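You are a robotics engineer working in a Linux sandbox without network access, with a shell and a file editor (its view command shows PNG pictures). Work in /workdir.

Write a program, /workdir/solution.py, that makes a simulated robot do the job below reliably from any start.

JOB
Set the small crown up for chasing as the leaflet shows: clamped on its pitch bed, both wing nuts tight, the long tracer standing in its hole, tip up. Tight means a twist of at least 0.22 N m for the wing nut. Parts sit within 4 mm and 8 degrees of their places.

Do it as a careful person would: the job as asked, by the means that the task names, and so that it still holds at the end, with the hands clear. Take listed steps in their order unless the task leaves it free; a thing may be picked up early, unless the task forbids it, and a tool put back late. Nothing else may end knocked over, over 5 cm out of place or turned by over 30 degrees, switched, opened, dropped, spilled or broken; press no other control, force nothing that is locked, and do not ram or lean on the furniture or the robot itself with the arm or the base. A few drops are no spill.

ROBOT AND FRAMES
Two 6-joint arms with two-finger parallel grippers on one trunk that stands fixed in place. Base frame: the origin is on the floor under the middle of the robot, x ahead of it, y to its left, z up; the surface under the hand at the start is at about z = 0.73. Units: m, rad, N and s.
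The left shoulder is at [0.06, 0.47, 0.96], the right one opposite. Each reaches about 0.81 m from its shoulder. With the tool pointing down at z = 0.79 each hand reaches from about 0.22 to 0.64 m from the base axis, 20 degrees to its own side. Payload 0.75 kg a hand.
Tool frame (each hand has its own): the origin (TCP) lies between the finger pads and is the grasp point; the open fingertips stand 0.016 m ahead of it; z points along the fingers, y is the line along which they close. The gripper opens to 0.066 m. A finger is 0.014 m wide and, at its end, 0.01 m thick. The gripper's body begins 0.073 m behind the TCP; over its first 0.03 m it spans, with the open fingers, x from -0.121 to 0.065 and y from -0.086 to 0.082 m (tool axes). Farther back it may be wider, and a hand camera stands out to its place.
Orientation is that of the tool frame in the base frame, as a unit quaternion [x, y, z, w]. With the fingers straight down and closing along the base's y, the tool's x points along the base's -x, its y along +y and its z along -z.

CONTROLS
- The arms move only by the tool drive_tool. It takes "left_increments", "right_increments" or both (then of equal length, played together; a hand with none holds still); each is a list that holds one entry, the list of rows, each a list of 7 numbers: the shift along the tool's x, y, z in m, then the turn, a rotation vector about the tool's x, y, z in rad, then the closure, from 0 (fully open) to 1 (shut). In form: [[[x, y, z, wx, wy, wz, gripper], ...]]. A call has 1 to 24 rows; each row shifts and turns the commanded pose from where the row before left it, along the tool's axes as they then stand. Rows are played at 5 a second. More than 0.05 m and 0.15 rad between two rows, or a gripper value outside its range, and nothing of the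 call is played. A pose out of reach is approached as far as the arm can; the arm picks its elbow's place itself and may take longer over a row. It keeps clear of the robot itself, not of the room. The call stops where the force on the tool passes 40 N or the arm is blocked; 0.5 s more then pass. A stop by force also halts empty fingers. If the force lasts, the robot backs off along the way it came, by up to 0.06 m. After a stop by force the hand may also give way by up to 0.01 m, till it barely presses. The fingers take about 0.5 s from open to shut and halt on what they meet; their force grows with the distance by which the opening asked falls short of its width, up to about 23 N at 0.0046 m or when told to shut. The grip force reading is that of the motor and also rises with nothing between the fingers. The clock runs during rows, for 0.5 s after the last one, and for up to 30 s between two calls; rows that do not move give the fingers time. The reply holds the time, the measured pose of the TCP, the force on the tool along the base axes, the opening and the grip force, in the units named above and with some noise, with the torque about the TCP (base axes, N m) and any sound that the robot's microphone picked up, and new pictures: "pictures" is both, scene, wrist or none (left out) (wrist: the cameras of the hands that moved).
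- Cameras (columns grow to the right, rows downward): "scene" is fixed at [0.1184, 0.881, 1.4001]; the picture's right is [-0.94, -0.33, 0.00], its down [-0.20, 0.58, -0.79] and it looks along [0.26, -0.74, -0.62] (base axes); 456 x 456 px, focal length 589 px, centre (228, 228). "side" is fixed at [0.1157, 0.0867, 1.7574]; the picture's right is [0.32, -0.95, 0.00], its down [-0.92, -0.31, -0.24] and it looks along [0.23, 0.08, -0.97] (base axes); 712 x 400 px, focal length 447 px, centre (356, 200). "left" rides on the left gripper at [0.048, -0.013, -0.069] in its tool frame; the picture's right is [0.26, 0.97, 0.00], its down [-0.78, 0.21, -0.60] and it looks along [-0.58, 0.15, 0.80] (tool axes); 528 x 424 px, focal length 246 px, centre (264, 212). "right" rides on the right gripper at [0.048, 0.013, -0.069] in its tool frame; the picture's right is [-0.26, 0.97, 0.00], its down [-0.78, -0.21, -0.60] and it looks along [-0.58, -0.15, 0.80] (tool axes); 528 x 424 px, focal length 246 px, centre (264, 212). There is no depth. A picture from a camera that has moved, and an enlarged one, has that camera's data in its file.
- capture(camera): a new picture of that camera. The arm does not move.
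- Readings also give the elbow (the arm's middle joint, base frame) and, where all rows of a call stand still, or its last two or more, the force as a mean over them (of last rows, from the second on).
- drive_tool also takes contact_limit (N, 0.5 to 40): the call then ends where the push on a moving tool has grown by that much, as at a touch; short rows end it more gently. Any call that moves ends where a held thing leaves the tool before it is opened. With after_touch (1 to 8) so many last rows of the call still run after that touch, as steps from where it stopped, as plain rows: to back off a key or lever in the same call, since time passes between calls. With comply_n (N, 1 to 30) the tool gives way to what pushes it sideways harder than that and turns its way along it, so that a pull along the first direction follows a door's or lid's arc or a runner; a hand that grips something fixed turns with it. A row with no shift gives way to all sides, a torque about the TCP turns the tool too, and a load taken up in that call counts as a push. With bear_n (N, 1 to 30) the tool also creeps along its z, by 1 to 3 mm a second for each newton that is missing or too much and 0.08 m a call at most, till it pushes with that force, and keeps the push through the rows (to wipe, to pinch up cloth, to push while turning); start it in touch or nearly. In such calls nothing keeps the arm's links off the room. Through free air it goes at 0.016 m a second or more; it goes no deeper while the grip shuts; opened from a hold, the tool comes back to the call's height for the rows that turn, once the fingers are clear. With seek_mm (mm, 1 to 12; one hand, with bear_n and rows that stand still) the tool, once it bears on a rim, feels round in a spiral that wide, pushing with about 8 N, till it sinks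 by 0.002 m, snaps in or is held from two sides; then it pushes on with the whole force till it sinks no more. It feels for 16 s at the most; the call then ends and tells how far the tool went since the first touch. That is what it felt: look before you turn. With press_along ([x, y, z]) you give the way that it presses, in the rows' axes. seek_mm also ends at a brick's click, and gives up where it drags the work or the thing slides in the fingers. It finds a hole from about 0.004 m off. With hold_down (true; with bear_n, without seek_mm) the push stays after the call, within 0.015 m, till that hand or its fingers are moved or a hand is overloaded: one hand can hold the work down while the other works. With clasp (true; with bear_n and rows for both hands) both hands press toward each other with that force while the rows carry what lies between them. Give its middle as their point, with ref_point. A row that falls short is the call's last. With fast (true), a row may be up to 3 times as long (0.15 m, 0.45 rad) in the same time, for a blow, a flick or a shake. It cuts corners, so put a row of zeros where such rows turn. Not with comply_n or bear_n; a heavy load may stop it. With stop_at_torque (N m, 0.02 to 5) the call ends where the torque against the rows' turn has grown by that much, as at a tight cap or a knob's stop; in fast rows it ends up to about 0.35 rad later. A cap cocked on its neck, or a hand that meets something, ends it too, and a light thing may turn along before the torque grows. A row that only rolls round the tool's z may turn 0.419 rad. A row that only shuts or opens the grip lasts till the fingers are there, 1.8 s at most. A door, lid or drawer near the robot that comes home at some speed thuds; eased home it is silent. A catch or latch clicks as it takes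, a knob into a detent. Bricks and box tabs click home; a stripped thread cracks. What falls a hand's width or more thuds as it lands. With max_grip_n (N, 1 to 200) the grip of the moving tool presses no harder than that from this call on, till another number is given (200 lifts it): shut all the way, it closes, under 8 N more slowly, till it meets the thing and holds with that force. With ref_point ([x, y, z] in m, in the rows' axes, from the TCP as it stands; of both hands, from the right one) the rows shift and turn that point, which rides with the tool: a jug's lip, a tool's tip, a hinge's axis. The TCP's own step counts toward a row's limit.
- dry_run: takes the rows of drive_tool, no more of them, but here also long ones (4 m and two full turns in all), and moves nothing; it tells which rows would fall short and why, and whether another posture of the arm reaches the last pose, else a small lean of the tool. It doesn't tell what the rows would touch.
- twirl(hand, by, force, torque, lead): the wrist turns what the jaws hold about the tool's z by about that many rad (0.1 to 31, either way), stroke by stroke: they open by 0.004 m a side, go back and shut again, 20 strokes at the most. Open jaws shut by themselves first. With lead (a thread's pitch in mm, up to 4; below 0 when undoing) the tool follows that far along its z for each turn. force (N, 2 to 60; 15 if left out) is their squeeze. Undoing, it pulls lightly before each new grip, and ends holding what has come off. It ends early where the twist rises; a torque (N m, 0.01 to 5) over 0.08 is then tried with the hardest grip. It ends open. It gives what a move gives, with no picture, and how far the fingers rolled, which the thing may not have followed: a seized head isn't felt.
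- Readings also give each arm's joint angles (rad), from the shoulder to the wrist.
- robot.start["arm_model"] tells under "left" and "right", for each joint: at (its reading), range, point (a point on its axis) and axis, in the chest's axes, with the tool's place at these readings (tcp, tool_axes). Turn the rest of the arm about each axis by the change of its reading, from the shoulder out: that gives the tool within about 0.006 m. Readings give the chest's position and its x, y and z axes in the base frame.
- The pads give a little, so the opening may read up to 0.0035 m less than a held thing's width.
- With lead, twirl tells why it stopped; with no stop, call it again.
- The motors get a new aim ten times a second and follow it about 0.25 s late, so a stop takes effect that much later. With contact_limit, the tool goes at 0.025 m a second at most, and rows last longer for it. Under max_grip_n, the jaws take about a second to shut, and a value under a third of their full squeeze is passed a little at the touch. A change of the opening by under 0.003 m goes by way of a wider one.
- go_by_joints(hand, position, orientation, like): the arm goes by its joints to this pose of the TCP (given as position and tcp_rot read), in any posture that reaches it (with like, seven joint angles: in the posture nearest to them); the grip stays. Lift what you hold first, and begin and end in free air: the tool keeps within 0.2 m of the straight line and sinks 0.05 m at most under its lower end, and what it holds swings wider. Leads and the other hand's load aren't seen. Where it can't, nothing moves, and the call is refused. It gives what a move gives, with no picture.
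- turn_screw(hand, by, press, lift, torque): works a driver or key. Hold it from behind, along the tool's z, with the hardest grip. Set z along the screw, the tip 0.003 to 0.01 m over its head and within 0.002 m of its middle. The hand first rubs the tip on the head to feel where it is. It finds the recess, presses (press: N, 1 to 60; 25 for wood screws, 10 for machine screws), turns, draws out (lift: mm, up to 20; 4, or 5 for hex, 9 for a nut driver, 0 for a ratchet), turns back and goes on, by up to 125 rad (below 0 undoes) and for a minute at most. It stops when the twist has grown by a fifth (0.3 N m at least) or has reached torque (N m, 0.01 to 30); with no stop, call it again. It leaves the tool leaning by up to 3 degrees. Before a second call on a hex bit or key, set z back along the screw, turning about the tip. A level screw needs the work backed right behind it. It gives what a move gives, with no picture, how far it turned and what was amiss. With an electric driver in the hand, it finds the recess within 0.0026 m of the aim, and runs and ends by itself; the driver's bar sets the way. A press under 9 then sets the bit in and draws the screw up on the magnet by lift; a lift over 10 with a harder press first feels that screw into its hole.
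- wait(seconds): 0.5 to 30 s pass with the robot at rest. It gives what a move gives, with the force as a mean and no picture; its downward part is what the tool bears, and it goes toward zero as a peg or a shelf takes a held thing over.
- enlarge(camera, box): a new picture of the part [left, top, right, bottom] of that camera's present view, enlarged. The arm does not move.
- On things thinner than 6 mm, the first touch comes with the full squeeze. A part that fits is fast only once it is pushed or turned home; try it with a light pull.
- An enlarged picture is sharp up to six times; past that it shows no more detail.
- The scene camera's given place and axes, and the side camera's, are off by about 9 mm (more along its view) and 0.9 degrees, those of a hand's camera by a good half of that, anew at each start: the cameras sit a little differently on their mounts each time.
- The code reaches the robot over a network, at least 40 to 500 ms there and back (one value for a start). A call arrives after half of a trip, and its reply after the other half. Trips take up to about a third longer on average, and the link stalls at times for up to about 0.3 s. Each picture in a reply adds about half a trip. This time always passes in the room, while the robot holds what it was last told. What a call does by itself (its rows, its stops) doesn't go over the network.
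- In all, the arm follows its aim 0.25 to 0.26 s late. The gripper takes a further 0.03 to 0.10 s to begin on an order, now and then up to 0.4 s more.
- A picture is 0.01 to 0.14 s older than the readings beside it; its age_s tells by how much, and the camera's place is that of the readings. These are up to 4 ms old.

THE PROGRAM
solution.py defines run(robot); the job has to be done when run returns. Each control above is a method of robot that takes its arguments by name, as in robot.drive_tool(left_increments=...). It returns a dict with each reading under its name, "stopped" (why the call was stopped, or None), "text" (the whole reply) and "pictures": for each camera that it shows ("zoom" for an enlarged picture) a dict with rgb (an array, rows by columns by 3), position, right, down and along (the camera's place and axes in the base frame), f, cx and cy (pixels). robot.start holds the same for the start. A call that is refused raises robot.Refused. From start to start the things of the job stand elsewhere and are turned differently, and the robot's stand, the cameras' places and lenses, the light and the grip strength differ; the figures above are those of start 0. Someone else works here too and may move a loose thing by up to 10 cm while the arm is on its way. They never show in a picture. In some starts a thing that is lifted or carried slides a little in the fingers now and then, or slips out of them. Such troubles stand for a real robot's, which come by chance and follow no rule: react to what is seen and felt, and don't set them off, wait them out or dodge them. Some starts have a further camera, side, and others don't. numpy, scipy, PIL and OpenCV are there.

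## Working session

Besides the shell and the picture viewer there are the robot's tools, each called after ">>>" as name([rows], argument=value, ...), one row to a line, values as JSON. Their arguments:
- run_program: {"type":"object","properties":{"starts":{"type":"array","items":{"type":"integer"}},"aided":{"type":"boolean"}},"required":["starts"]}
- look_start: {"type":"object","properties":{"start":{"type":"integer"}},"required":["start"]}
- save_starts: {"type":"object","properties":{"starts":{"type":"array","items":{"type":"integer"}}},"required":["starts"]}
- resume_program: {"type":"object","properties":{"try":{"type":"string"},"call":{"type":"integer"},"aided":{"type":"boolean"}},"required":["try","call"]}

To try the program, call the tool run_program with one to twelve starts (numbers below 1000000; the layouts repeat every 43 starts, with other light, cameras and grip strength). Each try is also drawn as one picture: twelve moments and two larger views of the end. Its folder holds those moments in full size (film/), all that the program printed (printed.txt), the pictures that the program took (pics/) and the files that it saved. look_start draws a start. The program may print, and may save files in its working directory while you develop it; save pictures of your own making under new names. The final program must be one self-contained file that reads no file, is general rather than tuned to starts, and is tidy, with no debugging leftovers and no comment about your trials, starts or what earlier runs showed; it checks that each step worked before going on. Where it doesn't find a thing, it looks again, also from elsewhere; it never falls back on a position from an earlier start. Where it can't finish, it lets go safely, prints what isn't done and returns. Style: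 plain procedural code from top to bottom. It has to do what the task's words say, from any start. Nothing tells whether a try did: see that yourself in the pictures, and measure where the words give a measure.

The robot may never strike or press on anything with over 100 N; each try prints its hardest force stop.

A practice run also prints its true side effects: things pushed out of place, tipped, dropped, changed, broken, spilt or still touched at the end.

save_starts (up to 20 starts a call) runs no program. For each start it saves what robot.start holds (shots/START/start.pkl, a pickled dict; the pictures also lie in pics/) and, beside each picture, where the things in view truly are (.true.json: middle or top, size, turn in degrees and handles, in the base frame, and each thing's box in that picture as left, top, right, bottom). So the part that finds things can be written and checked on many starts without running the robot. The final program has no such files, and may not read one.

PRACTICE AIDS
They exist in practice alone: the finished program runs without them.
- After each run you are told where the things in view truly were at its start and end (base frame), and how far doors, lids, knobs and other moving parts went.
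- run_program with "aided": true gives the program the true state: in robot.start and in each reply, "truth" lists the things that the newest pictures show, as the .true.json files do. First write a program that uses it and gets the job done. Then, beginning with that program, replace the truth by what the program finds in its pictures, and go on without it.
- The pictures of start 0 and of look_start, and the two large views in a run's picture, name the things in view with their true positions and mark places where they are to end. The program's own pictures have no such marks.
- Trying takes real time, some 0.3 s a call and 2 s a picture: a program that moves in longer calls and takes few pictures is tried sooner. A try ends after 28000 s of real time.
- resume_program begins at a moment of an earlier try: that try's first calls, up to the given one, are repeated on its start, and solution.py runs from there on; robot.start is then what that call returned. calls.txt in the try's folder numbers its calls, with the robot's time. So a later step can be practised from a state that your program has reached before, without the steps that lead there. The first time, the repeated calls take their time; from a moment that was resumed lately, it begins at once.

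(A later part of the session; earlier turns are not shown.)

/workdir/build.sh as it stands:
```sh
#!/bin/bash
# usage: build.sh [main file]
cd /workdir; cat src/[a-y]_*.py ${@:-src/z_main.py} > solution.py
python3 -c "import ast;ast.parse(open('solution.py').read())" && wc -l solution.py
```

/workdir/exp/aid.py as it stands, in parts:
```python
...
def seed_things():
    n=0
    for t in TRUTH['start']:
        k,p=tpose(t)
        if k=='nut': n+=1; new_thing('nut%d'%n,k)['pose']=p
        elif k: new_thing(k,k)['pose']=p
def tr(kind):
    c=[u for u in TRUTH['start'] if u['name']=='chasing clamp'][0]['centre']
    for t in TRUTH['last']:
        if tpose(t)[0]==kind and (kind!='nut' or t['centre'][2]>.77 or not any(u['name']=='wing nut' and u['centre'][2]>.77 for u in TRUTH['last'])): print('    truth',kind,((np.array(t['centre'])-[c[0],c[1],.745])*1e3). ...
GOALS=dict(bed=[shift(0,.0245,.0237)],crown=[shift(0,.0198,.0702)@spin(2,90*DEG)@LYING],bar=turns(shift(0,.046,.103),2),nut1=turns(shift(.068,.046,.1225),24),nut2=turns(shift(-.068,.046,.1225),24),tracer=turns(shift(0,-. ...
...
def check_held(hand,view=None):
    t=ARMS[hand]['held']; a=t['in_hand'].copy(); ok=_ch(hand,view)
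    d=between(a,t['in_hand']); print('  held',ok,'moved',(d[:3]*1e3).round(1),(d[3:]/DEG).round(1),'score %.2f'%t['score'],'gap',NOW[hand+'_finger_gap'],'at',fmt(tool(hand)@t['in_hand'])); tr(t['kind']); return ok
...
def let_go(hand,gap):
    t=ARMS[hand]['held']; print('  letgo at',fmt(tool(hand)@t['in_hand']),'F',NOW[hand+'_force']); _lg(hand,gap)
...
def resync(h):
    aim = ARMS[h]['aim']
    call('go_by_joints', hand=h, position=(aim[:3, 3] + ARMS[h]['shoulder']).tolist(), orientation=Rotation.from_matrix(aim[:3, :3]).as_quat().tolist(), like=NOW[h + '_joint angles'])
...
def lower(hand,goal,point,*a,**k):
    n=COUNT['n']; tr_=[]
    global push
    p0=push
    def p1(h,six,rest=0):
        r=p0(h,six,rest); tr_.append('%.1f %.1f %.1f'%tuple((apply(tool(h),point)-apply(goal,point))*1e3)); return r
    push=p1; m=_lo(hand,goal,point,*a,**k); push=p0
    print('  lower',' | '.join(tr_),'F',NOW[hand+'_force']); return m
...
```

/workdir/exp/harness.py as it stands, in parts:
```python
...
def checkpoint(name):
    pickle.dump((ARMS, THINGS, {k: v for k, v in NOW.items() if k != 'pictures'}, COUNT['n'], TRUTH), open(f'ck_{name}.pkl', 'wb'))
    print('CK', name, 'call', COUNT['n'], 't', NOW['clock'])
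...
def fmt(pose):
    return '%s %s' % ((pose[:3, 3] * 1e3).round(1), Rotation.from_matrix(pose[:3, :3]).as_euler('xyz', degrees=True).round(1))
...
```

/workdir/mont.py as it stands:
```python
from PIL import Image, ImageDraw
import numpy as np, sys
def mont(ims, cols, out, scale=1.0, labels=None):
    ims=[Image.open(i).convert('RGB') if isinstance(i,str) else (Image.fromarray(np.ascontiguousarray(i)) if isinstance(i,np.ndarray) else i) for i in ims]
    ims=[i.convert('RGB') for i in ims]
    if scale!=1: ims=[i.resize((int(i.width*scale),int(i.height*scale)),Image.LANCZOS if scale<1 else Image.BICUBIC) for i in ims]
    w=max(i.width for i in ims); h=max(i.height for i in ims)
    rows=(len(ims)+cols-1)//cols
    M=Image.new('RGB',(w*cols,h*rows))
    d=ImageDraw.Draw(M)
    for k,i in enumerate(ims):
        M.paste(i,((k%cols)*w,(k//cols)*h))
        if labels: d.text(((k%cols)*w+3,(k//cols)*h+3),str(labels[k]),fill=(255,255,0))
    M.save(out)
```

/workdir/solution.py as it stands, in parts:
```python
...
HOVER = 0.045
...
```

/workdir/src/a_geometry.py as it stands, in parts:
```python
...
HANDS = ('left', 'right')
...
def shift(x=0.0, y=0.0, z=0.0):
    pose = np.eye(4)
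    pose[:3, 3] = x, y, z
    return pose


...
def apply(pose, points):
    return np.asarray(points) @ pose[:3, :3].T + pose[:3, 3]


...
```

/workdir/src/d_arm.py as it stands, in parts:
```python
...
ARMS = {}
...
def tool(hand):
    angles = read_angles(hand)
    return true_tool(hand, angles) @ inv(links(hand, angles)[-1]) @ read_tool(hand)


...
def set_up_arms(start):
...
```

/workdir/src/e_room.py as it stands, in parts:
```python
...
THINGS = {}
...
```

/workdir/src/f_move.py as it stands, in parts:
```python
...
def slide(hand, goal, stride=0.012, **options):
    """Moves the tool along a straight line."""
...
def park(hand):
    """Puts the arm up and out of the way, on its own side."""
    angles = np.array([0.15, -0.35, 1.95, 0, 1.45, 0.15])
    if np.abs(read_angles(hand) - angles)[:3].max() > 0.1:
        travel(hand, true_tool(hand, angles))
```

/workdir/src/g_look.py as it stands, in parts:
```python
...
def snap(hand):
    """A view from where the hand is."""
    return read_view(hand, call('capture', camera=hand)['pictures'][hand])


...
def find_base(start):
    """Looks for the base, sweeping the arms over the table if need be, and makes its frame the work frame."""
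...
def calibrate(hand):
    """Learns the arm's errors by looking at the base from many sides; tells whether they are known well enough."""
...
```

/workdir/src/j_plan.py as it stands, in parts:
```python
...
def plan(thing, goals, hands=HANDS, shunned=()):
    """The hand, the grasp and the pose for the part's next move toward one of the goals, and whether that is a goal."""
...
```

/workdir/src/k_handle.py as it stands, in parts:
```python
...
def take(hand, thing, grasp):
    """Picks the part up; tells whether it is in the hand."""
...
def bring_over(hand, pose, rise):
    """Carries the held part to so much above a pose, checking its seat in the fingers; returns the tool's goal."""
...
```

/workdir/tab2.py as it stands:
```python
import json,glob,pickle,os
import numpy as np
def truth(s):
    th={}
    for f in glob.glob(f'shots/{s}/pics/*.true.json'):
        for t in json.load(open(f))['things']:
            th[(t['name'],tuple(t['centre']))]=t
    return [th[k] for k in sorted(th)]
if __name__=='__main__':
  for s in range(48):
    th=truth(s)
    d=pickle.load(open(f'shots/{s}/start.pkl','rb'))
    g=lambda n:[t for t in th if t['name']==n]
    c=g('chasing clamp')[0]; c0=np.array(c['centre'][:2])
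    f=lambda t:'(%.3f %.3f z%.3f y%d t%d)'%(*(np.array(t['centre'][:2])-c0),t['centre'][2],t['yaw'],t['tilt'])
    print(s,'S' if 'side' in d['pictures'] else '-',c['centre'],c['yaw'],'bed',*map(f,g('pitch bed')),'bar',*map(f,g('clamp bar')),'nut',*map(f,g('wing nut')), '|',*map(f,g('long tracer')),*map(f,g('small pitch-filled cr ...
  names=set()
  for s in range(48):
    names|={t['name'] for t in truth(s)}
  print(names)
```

```bash
cd /workdir && cat exp/harness.py exp/aid.py exp/e10.py; cat dev.py
```

```text
# ================= dev harness
import pickle, time, os, traceback, warnings
warnings.simplefilter('ignore')
np.set_printoptions(precision=2, suppress=True, linewidth=200)
LOG = []; COUNT = {'n': 0}; VIEWS = []; TRUTH = {}
_call = call
def call(control, **a):
    r = _call(control, **a); COUNT['n'] += 1
    LOG.append((control, a, {k: v for k, v in r.items() if k != 'pictures'}))
    if r.get('stopped'): print('  [%d %s] STOP' % (COUNT['n'], control), r['stopped'])
    if r.get('truth'): TRUTH['last'] = r['truth']
    return r
_read_view = read_view
def read_view(hand, picture):
    v = _read_view(hand, picture)
    VIEWS.append(dict(hand=hand, n=COUNT['n'], rgb=picture['rgb'], f=picture['f'], cx=picture['cx'], cy=picture['cy'], shot=v['shot'], gap=NOW[hand + '_finger_gap'], errors=ARMS[hand]['errors'].copy(), foot=ARMS[hand]['foot'].copy(), board=v['board'], mount=ARMS[hand]['mount'],
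        things={k: (None if t['pose'] is None else t['pose'].copy()) for k, t in THINGS.items()}, truth=TRUTH.get('last'),
        held=None if ARMS[hand]['held'] is None else (ARMS[hand]['held']['name'], ARMS[hand]['held']['in_hand'].copy())))
    return v
def checkpoint(name):
    pickle.dump((ARMS, THINGS, {k: v for k, v in NOW.items() if k != 'pictures'}, COUNT['n'], TRUTH), open(f'ck_{name}.pkl', 'wb'))
    print('CK', name, 'call', COUNT['n'], 't', NOW['clock'])
def restore(path):
    a, t, n, COUNT['n'], tr = pickle.load(open('/workdir/runs/' + path, 'rb'))
    ARMS.update(a); THINGS.update(t); NOW.update(n); TRUTH.update(tr)
def fmt(pose):
    return '%s %s' % ((pose[:3, 3] * 1e3).round(1), Rotation.from_matrix(pose[:3, :3]).as_euler('xyz', degrees=True).round(1))
def show(hand, tag=''):
    print(tag, '#%d t%.0f' % (COUNT['n'], NOW['clock']), fmt(tool(hand) @ inv(DOWN)), 'F', NOW[hand + '_force'], 'T', NOW[hand + '_torque'], 'gap', NOW[hand + '_finger_gap'], NOW[hand + '_gripper_force'])
def run(robot):
    ROBOT['robot'] = robot
    if robot.start.get('truth'): TRUTH['start'] = TRUTH['last'] = robot.start['truth']
    try:
        main(robot)
    except Exception:
        print(traceback.format_exc())
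    pickle.dump((LOG, VIEWS), open('log.pkl', 'wb'))
def tpose(t):
    c=[u for u in TRUTH['start'] if u['name']=='chasing clamp'][0]['centre']
    A=shift(*(np.array(t['centre'])-[c[0],c[1],.745])); y=t.get('yaw',0)*DEG
    if t['name']=='pitch bed': return 'bed',A@spin(2,y+90*DEG)@shift(z=-.015)
    if t['name']=='clamp bar': return 'bar',A@spin(2,y+90*DEG)@shift(z=-.004)
    if t['name']=='wing nut': return 'nut',A@spin(2,y)@spin(0,t.get('tilt',0)*DEG)@shift(z=-.011)
    if t['name']=='long tracer': return 'tracer',A@LYING
    if t['name'].startswith('small pitch'): return 'crown',A@spin(2,90*DEG)@LYING
    return None,None
def seed_things():
    n=0
    for t in TRUTH['start']:
        k,p=tpose(t)
        if k=='nut': n+=1; new_thing('nut%d'%n,k)['pose']=p
        elif k: new_thing(k,k)['pose']=p
def tr(kind):
    c=[u for u in TRUTH['start'] if u['name']=='chasing clamp'][0]['centre']
    for t in TRUTH['last']:
        if tpose(t)[0]==kind and (kind!='nut' or t['centre'][2]>.77 or not any(u['name']=='wing nut' and u['centre'][2]>.77 for u in TRUTH['last'])): print('    truth',kind,((np.array(t['centre'])-[c[0],c[1],.745])*1e3).round(),'yaw',t.get('yaw'),'tilt',t.get('tilt'))
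GOALS=dict(bed=[shift(0,.0245,.0237)],crown=[shift(0,.0198,.0702)@spin(2,90*DEG)@LYING],bar=turns(shift(0,.046,.103),2),nut1=turns(shift(.068,.046,.1225),24),nut2=turns(shift(-.068,.046,.1225),24),tracer=turns(shift(0,-.085,.059),4))
_ch=check_held
def check_held(hand,view=None):
    t=ARMS[hand]['held']; a=t['in_hand'].copy(); ok=_ch(hand,view)
    d=between(a,t['in_hand']); print('  held',ok,'moved',(d[:3]*1e3).round(1),(d[3:]/DEG).round(1),'score %.2f'%t['score'],'gap',NOW[hand+'_finger_gap'],'at',fmt(tool(hand)@t['in_hand'])); tr(t['kind']); return ok
_st=settle
def settle(hand,goal,*a,**k):
    n=COUNT['n']; m=_st(hand,goal,*a,**k); print('  settle',COUNT['n']-n,(m*1e3).round(1)); return m
_sb=sight_base
def sight_base(hand,view):
    c=view['camera'].copy(); ok=_sb(hand,view)
    if ARMS[hand]['held'] is not None: print('  sight',hand,ok,(between(c,view['camera'])*1e3).round(1))
    return ok
_lg=let_go
def let_go(hand,gap):
    t=ARMS[hand]['held']; print('  letgo at',fmt(tool(hand)@t['in_hand']),'F',NOW[hand+'_force']); _lg(hand,gap)
def move(name,last=True):
    t=THINGS[name]
    for k in range(3):
        p=plan(t,GOALS[name]); print(name,p and (p['hand'],p['grasp'],fmt(p['pose']),p['last']))
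        h=p['hand']
        if not take(h,t,t['grasps'][p['grasp']]): print('take failed'); return None
        if p['last'] and not last: return p
        if not put(h,p['pose'],t['rise'] if p['last'] else .004): print('put failed'); return None
        t['pose']=p['pose']
        snap(h); tr(t['kind'])
        if p['last']: return p
def held_pose(hand): return tool(hand) @ ARMS[hand]['held']['in_hand']
def resync(h):
    aim = ARMS[h]['aim']
    call('go_by_joints', hand=h, position=(aim[:3, 3] + ARMS[h]['shoulder']).tolist(), orientation=Rotation.from_matrix(aim[:3, :3]).as_quat().tolist(), like=NOW[h + '_joint angles'])
_lo=lower
def lower(hand,goal,point,*a,**k):
    n=COUNT['n']; tr_=[]
    global push
    p0=push
    def p1(h,six,rest=0):
        r=p0(h,six,rest); tr_.append('%.1f %.1f %.1f'%tuple((apply(tool(h),point)-apply(goal,point))*1e3)); return r
    push=p1; m=_lo(hand,goal,point,*a,**k); push=p0
    print('  lower',' | '.join(tr_),'F',NOW[hand+'_force']); return m
def twist(hand): return float(np.array(NOW[hand + '_torque']) @ read_tool(hand)[:3, 2])
def yaw_of(pose): return np.arctan2(pose[1, 0], pose[0, 0])
def start_nut(hand, pose):
    nut = ARMS[hand]['held']
    for attempt in range(4):
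        goal = pose @ inv(nut['in_hand'])
        point = nut['in_hand'][:3, 3]
        lower(hand, shift(z=-.003) @ goal, point, 0.001)
        check_held(hand)
        miss = held_pose(hand)[:3, 3] - pose[:3, 3]
        if norm(miss[:2]) < 0.001 and miss[2] < 0.0024:
            return True
        slide(hand, shift(z=0.022) @ goal, 0.006, rest=1)
        check_held(hand)
        slide(hand, shift(z=0.014) @ pose @ inv(nut['in_hand']), 0.006, rest=1)
    return False
def see_nut(hand, nut, yaw=None):
    view = snap(hand)
    near = close_up(hand, view, corners_of(nut, nut['pose']))
    sp = spread_of(np.eye(4), (1, 1, 1.5), (1, 1, 12))
    res = [fit([past(near, nut)], NUT, nut['pose'] @ spin(2, a * DEG), sp, (16, 8, 4, 3)) for a in (-30, -15, 0, 15, 30)]
    pose, sc, _ = max(res, key=lambda r: r[1])
    nut['pose'] = pose
    print('   nut', fmt(pose), 'score %.2f' % sc); tr('nut')
def wrist_pose(hand, place):
    out = heading(hand, place)
    for lean in np.arange(0, 31, 2) * DEG:
        tips = max(place[2] + .007, .118 + .027 * np.sin(lean))
        pose = shift(*place[:2], tips + .005) @ spin(2, out) @ spin(1, -lean) @ DOWN @ shift(z=-0.011)
        if angles_for(hand, pose)[2] > 0.62:
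            pose = pose @ spin(2, SIDE[hand] * (read_angles(hand)[5] - angles_for(hand, pose)[5]))
            print('lean', lean / DEG, angles_for(hand, pose))
            return pose
def do_nut(name):
    p = move(name, last=False); h = p['hand']; nut = THINGS[name]
    pose = p['pose'].copy(); pose[2, 3] = .122
    bring_over(h, pose, .012)
    if not start_nut(h, pose): return
    let_go(h, 0.054)
    see_nut(h, nut)
    stud = pose[:2, 3]
    settle(h, wrist_pose(h, (*stud, .122)), .0015, 3, (0, 0, .011))
    q5 = SIDE[h] * read_angles(h)[5]
    start = (q5 + yaw_of(tool(h)) - yaw_of(nut['pose']) + 2.85) % np.pi - 2.85
    roll(h, start, rest=1); show(h, 'start')
    checkpoint(name + 'on')
    for k in range(18):
        set_grip(h, grip_for(0.023))
        t0 = twist(h)
        slow = k >= 9
        if slow:
            for a in np.arange(start + .6, 2.91, .15):
                roll(h, a); print('     ', 'cmd %.2f q5 %.3f' % (a, SIDE[h] * read_angles(h)[5]), 'tw %.2f' % twist(h), NOW[h + '_force'], NOW[h + '_finger_gap'], (apply(tool(h), (0, 0, .011)) * 1e3).round(1), NOW.get('sound', '')) if abs(twist(h)) > .2 else roll(h, a) if 0 else None
                if abs(twist(h)) > .6: break
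            went = abs(twist(h)) <= .6
        else:
            went = roll(h, 2.9, stop_at_torque=.3)
        print('stroke', k, went, 'tw %.2f -> %.2f' % (t0, twist(h)), NOW[h + '_force'], NOW[h + '_finger_gap'], (apply(tool(h), (0, 0, .011)) * 1e3).round(1))
        if not went: print(NOW['text'][-600:])
        yaw = yaw_of(tool(h)) + 43 * DEG
        nut['pose'] = shift(*nut['pose'][:3, 3]) @ spin(2, yaw)
        set_grip(h, grip_for(0.054))
        start = -1.0
        roll(h, start)
        if k % 3 == 0 or not went or slow:
            print('   expect yaw %.0f' % (yaw / DEG)); see_nut(h, nut)
            settle(h, wrist_pose(h, (*stud, nut['pose'][2, 3])), .002, 2, (0, 0, .011))
        if k == 8: checkpoint(name + 'near')
        if not went: break
    slide(h, shift(z=.04) @ tool(h), rest=1)
    checkpoint(name)
def main(robot):
    restore('012_start42/ck_bar.pkl')
    resync('right')
    do_nut('nut2')
    do_nut('nut1')
import glob,os,pickle,sys
for f in sorted(glob.glob('/workdir/src/[a-y]_*.py')): exec(compile(open(f).read(),f,'exec'))
from mont import mont
from plot import plot
import devlib as dl
from vis0 import pics
np.set_printoptions(precision=3,suppress=True,linewidth=200)
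def overlay(view,items,scale=1,cols=((0,255,0),(255,0,255),(0,255,255),(255,255,0),(255,0,0))):
    im=cv2.resize(np.clip(view['rgb'],0,255).astype(np.uint8),None,fx=scale,fy=scale,interpolation=cv2.INTER_CUBIC)
    for k,(shape,pose) in enumerate(items):
        px=edge_points(view,shape,pose,3/scale)[0]
        for u,v in np.round((px+.5)*scale-.5).astype(int): im[v,u]=cols[k%len(cols)]
    return im
def offline_calib(s,n=None):
    """calibrate ARMS from cams.pkl sightings of start s"""
    out=pickle.load(open('cams.pkl','rb'))[s]
    st=pickle.load(open(f'shots/{s}/start.pkl','rb')); set_up_arms(st); B=out[0]['B']
    for h in HANDS:
        ARMS[h]['foot']=inv(B)@ARMS[h]['foot']
        for o in [o for o in out if o['h']==h and o['sc']>.68 and o['n']>200][:n]:
            C=shift(*-ARMS[h]['shoulder'])@B@o['C0']
            w=np.linalg.inv(np.linalg.inv(o['info'])+WOBBLE)
            ARMS[h]['sightings'].append(((o['q'],inv(links(h,o['q'])[-1])@C),o['C'],w))
        learn_errors(h); learn_errors(h)
def offview(p):
    h=p['cam']; NOW.update(p['r']); q=read_angles(h)
    return make_view(p,true_camera(h,(q,inv(links(h,q)[-1])@read_camera(h,p)),ARMS[h]['errors']))
import fit0
def sheet(p,C,O,U,V,ur,vr,res=.0002,grid=.01,gam=.6): return fit0.sheet(p,C,O,U,V,ur,vr,res,grid,gam)
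def offview(p):
    h=p['cam']; NOW.update(p['r']); q=read_angles(h)
    v=make_view(p,true_camera(h,(q,inv(links(h,q)[-1])@read_camera(h,p)),ARMS[h]['errors']))
    v['hiding']=fingers_at(v['camera']@inv(mount(h)),NOW[h+'_finger_gap']); return v
def true_poses(s,th=None):
    from tab2 import truth
    c=[t for t in truth(s) if t['name']=='chasing clamp'][0]['centre']; out=[]
    for t in th or truth(s):
        A=shift(*(np.array(t['centre'])-[c[0],c[1],.745])); y=t.get('yaw',0)*DEG
        if t['name']=='pitch bed': out.append(('bed',A@spin(2,y+90*DEG)@shift(z=-.015)))
        if t['name']=='clamp bar': out.append(('bar',A@spin(2,y+90*DEG)@shift(z=-.0045)))
        if t['name']=='wing nut': out.append(('nut',A@spin(2,y)@shift(z=-.011)))
        if t['name']=='long tracer': out.append(('tracer',A@spin(1,90*DEG)))
        if t['name'].startswith('small pitch'): out.append(('crown',A@spin(2,y)@spin(0,-90*DEG)))
    return out
SHAPES=dict(bed=BED,bar=BAR,nut=NUT,tracer=TRACER,crown=CROWN)
def crop(v,shape,pose,size=300,pad=1.15,gam=.7,extra=[]):
    px=project(v,apply(pose,np.vstack([p['corners'] for p in shape]))); c=(px.min(0)+px.max(0))/2; k=size/((px.max(0)-px.min(0)).max()*pad)
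    M=np.array([[k,0,size/2-k*c[0]],[0,k,size/2-k*c[1]]])
    w=dict(v,rgb=255*(np.clip(cv2.warpAffine(v['rgb'],M,(size,size),flags=cv2.INTER_CUBIC),0,255)/255)**gam,f=v['f']*k,centre=v['centre']*k+M[:,2])
    return overlay(w,[(shape,pose)]+extra)
def load(run): return pickle.load(open(f'/workdir/runs/{run}/log.pkl','rb'))
def revive(V,late=None):
    """view from a harness record; late = record whose calibration is used"""
    h=V['hand']; C=late or V
    ARMS.setdefault(h,dict(held=None)).update(errors=C['errors'],foot=C['foot'],mount=V['mount'],board=V['board'],held=None); ARMS.setdefault(OTHER[h],dict(held=None))
    NOW[h+'_finger_gap']=V['gap']; v=make_view(V,None); v['shot']=V['shot']; aim_view(h,v); v['board']=V['board']; return v
def rect(v,frame,xs,ys,res=.00025,gam=.6,grid_=.01):
    P=apply(frame,grid(xs,ys,0,res)); im=255*(np.clip(sample(v['rgb'],project(v,P)),0,255)/255)**gam
    im=np.ascontiguousarray(im.astype(np.uint8))
    if grid_:
        for x in np.arange(np.ceil(xs[0]/grid_),xs[1]/grid_):
            for y in np.arange(np.ceil(ys[0]/grid_),ys[1]/grid_):
                cv2.circle(im,(int(round((y*grid_-ys[0])/res)),int(round((x*grid_-xs[0])/res))),2 if x==0 or y==0 else 1,(0,255,0) if x==0 or y==0 else (255,255,0),-1)
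    return im
```

View /workdir/start0/pics/000_scene.png

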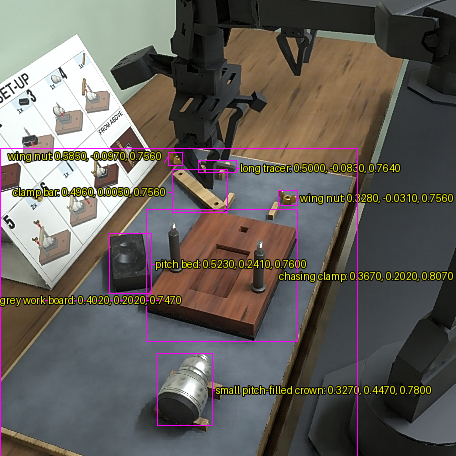

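```bash
cd /workdir && ls -la exp runs | head -70; cat exp/e13.py; python3 tab2.py; cat an19.py an25.py
```

```text
exp:
total 68
drwxr-xr-x 2 agent agent 4096 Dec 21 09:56 .
drwxr-xr-x 8 agent agent 4096 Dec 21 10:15 ..
-rw-r--r-- 1 agent agent 3514 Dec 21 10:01 aid.py
-rw-r--r-- 1 agent agent  749 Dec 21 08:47 e1.py
-rw-r--r-- 1 agent agent 3461 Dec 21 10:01 e10.py
-rw-r--r-- 1 agent agent 1038 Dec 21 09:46 e11.py
-rw-r--r-- 1 agent agent 1212 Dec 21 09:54 e12.py
-rw-r--r-- 1 agent agent 1343 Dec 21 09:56 e13.py
-rw-r--r-- 1 agent agent  235 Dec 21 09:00 e2.py
-rw-r--r-- 1 agent agent  412 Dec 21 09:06 e3.py
-rw-r--r-- 1 agent agent  609 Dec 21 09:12 e4.py
-rw-r--r-- 1 agent agent  853 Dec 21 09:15 e5.py
-rw-r--r-- 1 agent agent  662 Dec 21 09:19 e6.py
-rw-r--r-- 1 agent agent  926 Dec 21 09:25 e7.py
-rw-r--r-- 1 agent agent 1483 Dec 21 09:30 e8.py
-rw-r--r-- 1 agent agent  659 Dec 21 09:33 e9.py
-rw-r--r-- 1 agent agent 2185 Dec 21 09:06 harness.py

runs:
total 128
drwxr-xr-x 32 agent agent 4096 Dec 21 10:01 .
drwxr-xr-x  8 agent agent 4096 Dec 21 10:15 ..
drwxr-xr-x  4 agent agent 4096 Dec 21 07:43 004_start0
drwxr-xr-x  4 agent agent 4096 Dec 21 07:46 005_start3
drwxr-xr-x  4 agent agent 4096 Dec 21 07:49 006_start3
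drwxr-xr-x  4 agent agent 4096 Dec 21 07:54 007_start3
drwxr-xr-x  4 agent agent 4096 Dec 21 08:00 008_start3
drwxr-xr-x  4 agent agent 4096 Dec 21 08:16 009_start0
drwxr-xr-x  4 agent agent 4096 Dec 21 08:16 009_start16
drwxr-xr-x  4 agent agent 4096 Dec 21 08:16 009_start23
drwxr-xr-x  4 agent agent 4096 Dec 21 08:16 009_start9
drwxr-xr-x  4 agent agent 4096 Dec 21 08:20 010_start3
drwxr-xr-x  4 agent agent 4096 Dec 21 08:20 010_start9
drwxr-xr-x  4 agent agent 4096 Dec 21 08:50 011_start3
drwxr-xr-x  4 agent agent 4096 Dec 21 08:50 011_start5
drwxr-xr-x  4 agent agent 4096 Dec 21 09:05 012_start3
drwxr-xr-x  4 agent agent 4096 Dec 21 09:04 012_start42
drwxr-xr-x  4 agent agent 4096 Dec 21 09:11 013_start3
drwxr-xr-x  4 agent agent 4096 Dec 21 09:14 014_start42
drwxr-xr-x  4 agent agent 4096 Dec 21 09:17 015_start42
drwxr-xr-x  4 agent agent 4096 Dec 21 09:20 016_start42
drwxr-xr-x  4 agent agent 4096 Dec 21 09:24 017_start3
drwxr-xr-x  4 agent agent 4096 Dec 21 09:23 017_start42
drwxr-xr-x  4 agent agent 4096 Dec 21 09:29 018_start42
drwxr-xr-x  4 agent agent 4096 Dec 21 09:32 019_start42
drwxr-xr-x  4 agent agent 4096 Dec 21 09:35 020_start42
drwxr-xr-x  4 agent agent 4096 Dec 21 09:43 021_start42
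drwxr-xr-x  4 agent agent 4096 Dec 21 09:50 022_start42
drwxr-xr-x  4 agent agent 4096 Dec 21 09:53 023_start42
drwxr-xr-x  4 agent agent 4096 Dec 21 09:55 024_start42
drwxr-xr-x  4 agent agent 4096 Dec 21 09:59 025_start42
drwxr-xr-x  4 agent agent 4096 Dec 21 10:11 026_start42
def resync(h):
    aim = ARMS[h]['aim']
    call('go_by_joints', hand=h, position=(aim[:3, 3] + ARMS[h]['shoulder']).tolist(), orientation=Rotation.from_matrix(aim[:3, :3]).as_quat().tolist(), like=NOW[h + '_joint angles'])
def push(h, six, rest=0):
    R = (read_tool(h) @ inv(tool(h)))[:3, :3]
    return play(h, [nudged(ARMS[h]['aim'], np.r_[R @ six[:3], R @ six[3:]])], rest=rest)
def main(robot):
    restore('012_start42/ck_bar.pkl'); h = 'right'
    resync(h)
    G = (shift(-.068, .046, .19) @ spin(2, 1.3) @ DOWN, shift(.068, .046, .19) @ spin(2, .8) @ spin(1, -.35) @ DOWN, shift(0, -.2, .1) @ spin(2, .3) @ DOWN, shift(0, -.085, .12) @ spin(2, .7) @ spin(1, -.8) @ DOWN)
    for mode in (0, 1, 2):
      for goal in G:
        travel(h, shift(z=.045) @ goal)
        out = []
        def rec():
            e = between(goal, tool(h)); out.append('%4.1f %4.1f %4.1f' % tuple(e[:3] * 1e3)); return e
        slide(h, shift(z=.021) @ goal, .008, rest=1); e = rec()
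        for z in np.arange(.018, -.001, -.003):
            if mode == 0: slide(h, shift(z=z) @ goal)
            elif mode == 1: push(h, np.r_[-.7 * e[:2], -.003, -.5 * e[3:]])
            else: push(h, np.r_[-.7 * e[:2], -.003, 0, 0, 0])
            e = rec()
        print(mode, ' | '.join(out), 'rot', (e[3:] * 1e3).round(), 'trim', (ARMS[h]['trim'] * 1e3).round())
0 S [0.367, 0.202, 0.807] -90.0 bed (0.156 0.039 z0.760 y-58 t0) bar (0.129 -0.197 z0.756 y-126 t13) nut (-0.039 -0.233 z0.756 y-20 t0) (0.218 -0.299 z0.756 y4 t0) | (0.133 -0.285 z0.764 y-90 t90) (-0.040 0.245 z0.780 y0 t90)
1 S [0.367, 0.102, 0.807] -90.0 bed (0.183 0.102 z0.760 y110 t0) bar (-0.022 -0.242 z0.752 y46 t0) nut (-0.055 -0.152 z0.756 y-2 t0) (0.190 -0.124 z0.756 y-36 t0) | (0.133 -0.285 z0.764 y-90 t90) (-0.040 0.245 z0.780 y0 t90)
2 S [0.367, 0.002, 0.807] -90.0 bed (0.098 0.327 z0.760 y17 t0) bar (0.159 -0.067 z0.752 y-16 t0) nut (-0.044 -0.295 z0.756 y126 t0) (0.043 -0.282 z0.756 y30 t0) | (0.133 -0.285 z0.764 y-90 t90) (-0.040 0.245 z0.780 y0 t90)
3 S [0.417, 0.052, 0.807] -90.0 bed (0.081 0.184 z0.760 y175 t0) bar (0.020 -0.190 z0.761 y-90 t0) nut (-0.061 -0.322 z0.756 y34 t0) (0.204 -0.155 z0.756 y-128 t0) | (0.133 -0.285 z0.764 y-90 t90) (-0.040 0.245 z0.780 y0 t90)
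4 S [0.367, 0.002, 0.807] -90.0 bed (0.043 0.302 z0.760 y-83 t0) bar (-0.024 -0.297 z0.752 y-126 t0) nut (0.114 -0.347 z0.756 y71 t0) (0.130 -0.187 z0.756 y99 t0) | (0.133 -0.285 z0.764 y-90 t90) (-0.040 0.245 z0.780 y0 t90)
5 S [0.417, 0.002, 0.807] -90.0 bed (0.134 0.226 z0.760 y-116 t0) bar (0.020 -0.190 z0.761 y-90 t0) nut (0.055 -0.242 z0.756 y-99 t0) (0.146 -0.069 z0.756 y132 t0) | (0.133 -0.285 z0.764 y-90 t90) (-0.040 0.245 z0.780 y0 t90)
6 S [0.417, 0.052, 0.807] -90.0 bed (0.083 0.297 z0.760 y-144 t0) bar (0.057 -0.326 z0.752 y-83 t0) nut (0.055 -0.240 z0.756 y-98 t0) (0.181 -0.047 z0.756 y-15 t0) | (0.133 -0.285 z0.764 y-90 t90) (-0.040 0.245 z0.780 y0 t90)
7 S [0.367, 0.002, 0.807] -90.0 bed (0.168 0.312 z0.760 y-34 t0) bar (0.186 -0.072 z0.752 y172 t0) nut (0.002 -0.281 z0.756 y92 t0) (0.126 -0.238 z0.756 y145 t0) | (0.133 -0.285 z0.764 y-90 t90) (-0.040 0.245 z0.780 y0 t90)
8 S [0.417, 0.002, 0.807] -90.0 bed (0.125 0.265 z0.760 y137 t0) bar (0.020 -0.190 z0.761 y-90 t0) nut (0.072 -0.236 z0.756 y-144 t0) (0.125 -0.341 z0.756 y46 t0) | (0.133 -0.285 z0.764 y-90 t90) (-0.040 0.245 z0.780 y0 t90)
9 S [0.417, -0.048, 0.807] -90.0 bed (0.109 0.196 z0.760 y165 t0) bar (0.155 -0.132 z0.752 y153 t0) nut (-0.116 -0.316 z0.756 y7 t0) (-0.097 -0.206 z0.756 y-23 t0) | (0.133 -0.285 z0.764 y-90 t90) (-0.040 0.245 z0.780 y0 t90)
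10 S [0.367, 0.002, 0.807] -90.0 bed (0.177 0.279 z0.760 y-81 t0) bar (0.145 -0.210 z0.752 y-56 t0) nut (0.112 -0.361 z0.756 y-7 t0) (0.151 -0.059 z0.756 y171 t0) | (0.133 -0.285 z0.764 y-90 t90) (-0.040 0.245 z0.780 y0 t90)
11 S [0.417, 0.052, 0.807] -90.0 bed (0.125 0.309 z0.760 y-153 t0) bar (0.020 -0.190 z0.761 y-90 t0) nut (-0.074 -0.354 z0.756 y-54 t0) (-0.023 -0.300 z0.756 y141 t0) | (0.133 -0.285 z0.764 y-90 t90) (-0.040 0.245 z0.780 y0 t90)
12 S [0.417, 0.052, 0.807] -90.0 bed (0.095 0.221 z0.760 y14 t0) bar (-0.016 -0.239 z0.752 y-90 t0) nut (-0.124 -0.187 z0.756 y100 t0) (0.207 -0.183 z0.756 y-7 t0) | (0.133 -0.285 z0.764 y-90 t90) (-0.040 0.245 z0.780 y0 t90)
13 S [0.417, 0.002, 0.807] -90.0 bed (0.044 0.222 z0.760 y-99 t0) bar (0.136 -0.140 z0.752 y-7 t0) nut (-0.041 -0.149 z0.756 y9 t0) (0.192 -0.149 z0.756 y89 t0) | (0.133 -0.285 z0.764 y-90 t90) (-0.040 0.245 z0.780 y0 t90)
14 S [0.367, 0.202, 0.807] -90.0 bed (0.166 -0.044 z0.760 y-95 t0) bar (0.043 -0.228 z0.756 y-94 t13) nut (-0.073 -0.254 z0.756 y-105 t0) (-0.044 -0.381 z0.741 y26 t0) | (0.133 -0.285 z0.764 y-90 t90) (-0.040 0.245 z0.780 y0 t90)
15 S [0.417, -0.048, 0.807] -90.0 bed (0.045 0.198 z0.760 y-86 t0) bar (0.137 -0.108 z0.752 y-168 t0) nut (-0.023 -0.244 z0.756 y132 t0) (0.043 -0.254 z0.756 y16 t0) | (0.133 -0.285 z0.764 y-90 t90) (-0.040 0.245 z0.780 y0 t90)
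16 S [0.467, 0.102, 0.807] -90.0 bed (0.165 0.280 z0.760 y123 t0) bar (0.020 -0.190 z0.761 y-90 t0) nut (0.017 -0.300 z0.756 y-110 t0) (0.089 -0.355 z0.756 y-90 t0) | (0.133 -0.285 z0.764 y-90 t90) (-0.040 0.245 z0.780 y0 t90)
17 S [0.367, 0.002, 0.807] -90.0 bed (0.169 0.259 z0.760 y130 t0) bar (0.110 -0.357 z0.752 y-89 t0) nut (-0.055 -0.225 z0.756 y-131 t0) (0.185 -0.109 z0.756 y130 t0) | (0.133 -0.285 z0.764 y-90 t90) (-0.040 0.245 z0.780 y0 t90)
18 S [0.417, -0.048, 0.807] -90.0 bed (0.096 0.195 z0.760 y97 t0) bar (0.104 -0.209 z0.752 y125 t0) nut (-0.053 -0.247 z0.756 y152 t0) (-0.031 -0.399 z0.738 y-3 t98) | (0.133 -0.285 z0.764 y-90 t90) (-0.040 0.245 z0.780 y0 t90)
19 S [0.367, 0.002, 0.807] -90.0 bed (0.155 0.244 z0.760 y41 t0) bar (0.000 -0.265 z0.756 y141 t11) nut (0.006 -0.389 z0.738 y35 t98) (0.139 -0.161 z0.756 y81 t0) | (0.133 -0.285 z0.764 y-90 t90) (-0.040 0.245 z0.780 y0 t90)
20 S [0.467, 0.102, 0.807] -90.0 bed (0.114 0.310 z0.760 y108 t0) bar (-0.011 -0.350 z0.752 y93 t0) nut (-0.110 -0.225 z0.756 y169 t0) (0.142 -0.324 z0.756 y-1 t0) | (0.133 -0.285 z0.764 y-90 t90) (-0.040 0.245 z0.780 y0 t90)
21 S [0.367, 0.002, 0.807] -90.0 bed (0.060 0.262 z0.760 y111 t0) bar (0.040 -0.234 z0.752 y-87 t0) nut (0.124 -0.066 z0.756 y172 t0) (0.162 -0.119 z0.756 y-113 t0) | (0.133 -0.285 z0.764 y-90 t90) (-0.040 0.245 z0.780 y0 t90)
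22 S [0.417, 0.052, 0.807] -90.0 bed (0.136 0.183 z0.760 y90 t0) bar (-0.041 -0.342 z0.752 y91 t0) nut (-0.007 -0.153 z0.756 y-165 t0) (0.127 -0.332 z0.756 y-50 t0) | (0.133 -0.285 z0.764 y-90 t90) (-0.040 0.245 z0.780 y0 t90)
23 S [0.367, -0.098, 0.807] -90.0 bed (0.080 0.223 z0.760 y-38 t0) bar (-0.005 -0.351 z0.752 y-97 t0) nut (0.015 -0.147 z0.756 y176 t0) (0.215 -0.285 z0.756 y-101 t0) | (0.133 -0.285 z0.764 y-90 t90) (-0.040 0.245 z0.780 y0 t90)
24 S [0.467, 0.102, 0.807] -90.0 bed (0.142 0.184 z0.760 y164 t0) bar (0.028 -0.239 z0.752 y-80 t0) nut (-0.071 -0.310 z0.756 y26 t0) (0.185 -0.343 z0.756 y-40 t0) | (0.133 -0.285 z0.764 y-90 t90) (-0.040 0.245 z0.780 y0 t90)
25 S [0.417, -0.048, 0.807] -90.0 bed (0.118 0.286 z0.760 y-151 t0) bar (0.128 -0.113 z0.752 y1 t0) nut (-0.104 -0.171 z0.756 y-90 t0) (-0.038 -0.398 z0.738 y-3 t98) | (0.133 -0.285 z0.764 y-90 t90) (-0.040 0.245 z0.780 y0 t90)
26 S [0.367, 0.002, 0.807] -90.0 bed (0.081 0.236 z0.760 y21 t0) bar (0.162 -0.095 z0.752 y30 t0) nut (-0.091 -0.298 z0.756 y175 t0) (0.048 -0.244 z0.756 y-62 t0) | (0.133 -0.285 z0.764 y-90 t90) (-0.040 0.245 z0.780 y0 t90)
27 S [0.367, 0.002, 0.807] -90.0 bed (0.064 0.235 z0.760 y178 t0) bar (-0.025 -0.261 z0.752 y57 t0) nut (0.131 -0.115 z0.756 y-74 t0) (0.172 -0.249 z0.756 y176 t0) | (0.133 -0.285 z0.764 y-90 t90) (-0.040 0.245 z0.780 y0 t90)
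28 S [0.367, 0.002, 0.807] -90.0 bed (0.124 0.312 z0.760 y-124 t0) bar (0.130 -0.233 z0.752 y101 t0) nut (-0.032 -0.154 z0.756 y168 t0) (0.046 -0.304 z0.756 y-14 t0) | (0.133 -0.285 z0.764 y-90 t90) (-0.040 0.245 z0.780 y0 t90)
29 S [0.367, 0.052, 0.807] -90.0 bed (0.104 0.318 z0.760 y-165 t0) bar (0.020 -0.190 z0.761 y-90 t0) nut (-0.086 -0.317 z0.756 y-171 t0) (0.090 -0.250 z0.756 y-27 t0) | (0.133 -0.285 z0.764 y-90 t90) (-0.040 0.245 z0.780 y0 t90)
30 S [0.417, -0.048, 0.807] -90.0 bed (0.061 0.351 z0.760 y-89 t0) bar (0.020 -0.190 z0.761 y-90 t0) nut (-0.120 -0.226 z0.756 y-34 t0) (-0.095 -0.284 z0.756 y-61 t0) | (0.133 -0.285 z0.764 y-90 t90) (-0.040 0.245 z0.780 y0 t90)
31 S [0.417, 0.102, 0.807] -90.0 bed (0.180 0.248 z0.760 y94 t0) bar (-0.011 -0.250 z0.752 y98 t0) nut (-0.130 -0.142 z0.756 y-91 t0) (-0.024 -0.334 z0.756 y144 t0) | (0.133 -0.285 z0.764 y-90 t90) (-0.040 0.245 z0.780 y0 t90)
32 S [0.417, -0.048, 0.807] -90.0 bed (0.129 0.228 z0.760 y-36 t0) bar (0.129 -0.244 z0.752 y-98 t0) nut (-0.047 -0.322 z0.756 y-56 t0) (0.147 -0.093 z0.756 y-57 t0) | (0.133 -0.285 z0.764 y-90 t90) (-0.040 0.245 z0.780 y0 t90)
33 S [0.367, -0.048, 0.807] -90.0 bed (0.160 0.101 z0.760 y136 t0) bar (0.155 -0.121 z0.752 y23 t0) nut (0.032 -0.213 z0.756 y81 t0) (0.142 -0.366 z0.756 y15 t0) | (0.133 -0.285 z0.764 y-90 t90) (-0.040 0.245 z0.780 y0 t90)
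34 S [0.367, -0.098, 0.807] -90.0 bed (0.112 0.284 z0.760 y-84 t0) bar (0.015 -0.267 z0.756 y150 t7) nut (0.104 -0.386 z0.738 y7 t98) (0.152 -0.222 z0.756 y-4 t0) | (0.133 -0.285 z0.764 y-90 t90) (-0.040 0.245 z0.780 y0 t90)
35 S [0.417, -0.098, 0.807] -90.0 bed (0.138 0.206 z0.760 y159 t0) bar (-0.036 -0.250 z0.752 y-70 t0) nut (0.080 -0.337 z0.756 y83 t0) (0.129 -0.236 z0.756 y38 t0) | (0.133 -0.285 z0.764 y-90 t90) (-0.040 0.245 z0.780 y0 t90)
36 S [0.367, 0.002, 0.807] -90.0 bed (0.086 0.274 z0.760 y61 t0) bar (0.102 -0.180 z0.758 y79 t6) nut (0.126 -0.369 z0.756 y-112 t0) (0.135 0.017 z0.756 y156 t0) | (0.133 -0.285 z0.764 y-90 t90) (-0.040 0.245 z0.780 y0 t90)
37 S [0.467, 0.052, 0.807] -90.0 bed (0.135 0.310 z0.760 y34 t0) bar (-0.028 -0.268 z0.757 y-174 t5) nut (0.052 -0.270 z0.756 y-121 t0) (0.109 -0.337 z0.756 y162 t0) | (0.133 -0.285 z0.764 y-90 t90) (-0.040 0.245 z0.780 y0 t90)
38 S [0.367, 0.002, 0.807] -90.0 bed (0.139 0.280 z0.760 y-155 t0) bar (0.000 -0.293 z0.752 y6 t0) nut (0.097 -0.244 z0.756 y166 t0) (0.195 -0.162 z0.756 y3 t0) | (0.133 -0.285 z0.764 y-90 t90) (-0.040 0.245 z0.780 y0 t90)
39 S [0.417, -0.098, 0.807] -90.0 bed (0.088 0.324 z0.760 y-100 t0) bar (0.020 -0.190 z0.761 y-90 t0) nut (0.001 -0.349 z0.756 y-127 t0) (0.202 -0.174 z0.756 y19 t0) | (0.133 -0.285 z0.764 y-90 t90) (-0.040 0.245 z0.780 y0 t90)
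40 S [0.417, 0.002, 0.807] -90.0 bed (0.113 0.286 z0.760 y39 t0) bar (0.020 -0.190 z0.761 y-90 t0) nut (0.152 -0.023 z0.756 y39 t0) (0.159 -0.175 z0.756 y-18 t0) | (0.133 -0.285 z0.764 y-90 t90) (-0.040 0.245 z0.780 y0 t90)
41 S [0.367, 0.002, 0.807] -90.0 bed (0.047 0.306 z0.760 y-107 t0) bar (0.155 -0.179 z0.752 y170 t0) nut (-0.101 -0.341 z0.756 y95 t0) (0.037 -0.318 z0.756 y6 t0) | (0.132 -0.285 z0.764 y-90 t90) (-0.040 0.245 z0.780 y0 t90)
42 S [0.417, -0.048, 0.807] -90.0 bed (0.072 0.330 z0.760 y-31 t0) bar (0.020 -0.190 z0.761 y-90 t0) nut (0.087 -0.367 z0.756 y-112 t0) (0.196 -0.133 z0.756 y146 t0) | (0.133 -0.285 z0.764 y-90 t90) (-0.040 0.245 z0.780 y0 t90)
43 S [0.367, 0.202, 0.807] -90.0 bed (0.156 0.039 z0.760 y-58 t0) bar (0.129 -0.197 z0.756 y-126 t13) nut (-0.039 -0.233 z0.756 y-20 t0) (0.218 -0.299 z0.756 y4 t0) | (0.133 -0.285 z0.764 y-90 t90) (-0.040 0.245 z0.780 y0 t90)
44 S [0.367, 0.102, 0.807] -90.0 bed (0.183 0.102 z0.760 y110 t0) bar (-0.022 -0.242 z0.752 y46 t0) nut (-0.055 -0.152 z0.756 y-2 t0) (0.190 -0.124 z0.756 y-36 t0) | (0.133 -0.285 z0.764 y-90 t90) (-0.040 0.245 z0.780 y0 t90)
45 S [0.367, 0.002, 0.807] -90.0 bed (0.098 0.327 z0.760 y17 t0) bar (0.159 -0.067 z0.752 y-15 t0) nut (-0.044 -0.295 z0.756 y126 t0) (0.043 -0.282 z0.756 y30 t0) | (0.133 -0.285 z0.764 y-90 t90) (-0.040 0.245 z0.780 y0 t90)
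46 S [0.417, 0.052, 0.807] -90.0 bed (0.081 0.184 z0.760 y175 t0) bar (0.020 -0.190 z0.761 y-90 t0) nut (-0.061 -0.322 z0.756 y34 t0) (0.204 -0.155 z0.756 y-128 t0) | (0.133 -0.285 z0.764 y-90 t90) (-0.040 0.245 z0.780 y0 t90)
47 S [0.367, 0.002, 0.807] -90.0 bed (0.043 0.302 z0.760 y-83 t0) bar (-0.024 -0.297 z0.752 y-126 t0) nut (0.114 -0.347 z0.756 y71 t0) (0.130 -0.187 z0.756 y99 t0) | (0.133 -0.285 z0.764 y-90 t90) (-0.040 0.245 z0.780 y0 t90)
{'blue name plate', 'plate block', 'clamp bar', 'small pitch-filled crown', 'red name plate', 'chasing clamp', 'long tracer', 'grey work board', 'wing nut', 'leaflet', 'yellow name plate', 'pitch bed'}
from dev import *
from tab2 import truth
import time
def fake(s):
    st=pickle.load(open(f'shots/{s}/start.pkl','rb')); set_up_arms(st); THINGS.clear()
    c=[t for t in truth(s) if t['name']=='chasing clamp'][0]['centre']
    for h in HANDS: ARMS[h]['foot']=shift(-c[0],-c[1],-.745)@ARMS[h]['foot']
    n=0
    for t in truth(s):
        A=shift(*(np.array(t['centre'])-[c[0],c[1],.745])); y=t.get('yaw',0)*DEG
        if t['name']=='pitch bed': new_thing('bed','bed')['pose']=A@spin(2,y+90*DEG)@shift(z=-.015)
        if t['name']=='clamp bar': new_thing('bar','bar')['pose']=A@spin(2,y+90*DEG)@shift(z=-.004)
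        if t['name']=='wing nut':
            n+=1; new_thing('nut%d'%n,'nut')['pose']=A@spin(2,y)@spin(0,t.get('tilt',0)*DEG)@shift(z=-.011)
        if t['name']=='long tracer': new_thing('tracer','tracer')['pose']=A@LYING
        if t['name'].startswith('small pitch'): new_thing('crown','crown')['pose']=A@spin(2,90*DEG)@LYING
    return c
GOALS=dict(bed=[shift(0,.0245,.0237)],crown=[shift(0,.0198,.0702)@spin(2,90*DEG)@LYING],bar=turns(shift(0,.046,.103),2),nut1=turns(shift(.068,.046,.1225),24),nut2=turns(shift(-.068,.046,.1225),24),tracer=turns(shift(0,-.085,.059),4))
if __name__=='__main__':
  for s in map(int,sys.argv[1:]):
    c=fake(s); print(s,c[:2])
    for n,g in GOALS.items():
        t=THINGS[n]; txt=''; t0=time.time()
        for k in range(4):
            p=plan(t,g)
            if p is None: txt+=' NONE'; t['pose']=g[0]; break
            G=t['grasps'][p['grasp']]
            lean=lambda P:round(np.arccos(np.clip(-(P@G['tool'])[2,2],-1,1))/DEG)
            txt+=' | %s w%d l%d>%d c%.1f'%(p['hand'][0],G['width']*1e3,lean(t['pose']),lean(p['pose']),p['cost'])
            t['pose']=p['pose']
            if p['last']: break
            txt+=' @%s'%(p['pose'][:3,3]*1e3).round().astype(int).tolist()
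        print('  ',n,txt,'%.1fs'%(time.time()-t0))
from dev import *
L,V=load(sys.argv[1]); sel=eval(sys.argv[2])
ims=[]
for k in sel:
    v=V[k]; w=revive(v); ims.append(overlay(w,w['hiding'] if len(sys.argv)>3 else []))
mont(ims,4,'pics/m.png',.7,labels=[V[k]['n'] for k in sel])
```

```bash
cd /workdir && cat exp/e3.py exp/e1.py && cat > exp/e14.py <<'EOF'
def put(hand, pose, rise):
    thing = ARMS[hand]['held']
    goal = bring_over(hand, pose, rise + .01)
    if goal is None:
        return False
    point = thing['in_hand'][:3, 3] if rise < .01 else apply(thing['in_hand'], (0, 0, -.047))
    lower(hand, shift(z=-0.001 if rise < .01 else -.02) @ goal, point, 0.002)
    check_held(hand)
    let_go(hand, min(thing['width'] + 0.008, 0.066))
    snap(hand); tr('tracer')
    slide(hand, tool(hand) @ shift(z=-HOVER), 0.01, rest=1)
    return True
def main(robot):
    set_up_arms(robot.start)
    for h in HANDS: resync(h)
    find_base(robot.start)
    calibrate('right'); checkpoint('cal')
    seed_things()
    t = THINGS['tracer']
    for k in range(3):
        p = plan(t, GOALS['tracer'], hands=('right',)); print(p and (p['hand'], p['grasp'], fmt(p['pose']), p['last']))
        h = p['hand']
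        if not ARMS[h]['sightings']: calibrate(h)
        if not take(h, t, t['grasps'][p['grasp']]): print('take failed'); return None
        checkpoint('held%d' % k)
        if not put(h, p['pose'], t['rise'] if p['last'] else .004): print('put failed'); return None
        snap(h); tr(t['kind'])
        if p['last']: break
    park('right')
EOF
./build.sh exp/harness.py exp/aid.py exp/e14.py
```

```text
def main(robot):
    restore('012_start3/ck_bar.pkl')
    GOALS['nut1']=GOALS['nut2']
    p=move('nut1',last=False); h=p['hand']; t=THINGS['nut1']
    goal=bring_over(h,p['pose'],.005)
    settle(h,shift(z=.004)@goal,.0006,10,t['in_hand'][:3,3]); show(h); 
    v=snap(h); close_up(h,v,corners_of(t,tool(h)@t['in_hand'])); print(fmt(tool(h)@t['in_hand'])); tr('nut'); print(read_angles(h))
    checkpoint('over')
_sb=sight_base
def sight_base(hand,view):
    c=view['camera'].copy(); ok=_sb(hand,view); print('  sight',hand,ok,(between(c,view['camera'])*1e3).round(1)); return ok
def main(robot):
    set_up_arms(robot.start)
    print(find_base(robot.start))
    for hand in HANDS:
        print(hand, calibrate(hand), (ARMS[hand]['errors']*1e3).round())
        t=time.process_time()
        for g in (shift(-.068,.046,.17)@spin(2,heading(hand,(0,0)))@DOWN, shift(0,-.06,.09)@spin(2,heading(hand,(0,0)))@DOWN):
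            print(travel(hand,g),(between(tool(hand),g)*1e3).round(1))
            for k in range(4):
                slide(hand,g,rest=1); print('   ',(between(tool(hand),g)*1e3).round(1))
        print(time.process_time()-t)
    checkpoint('cal')
1233 solution.py
```

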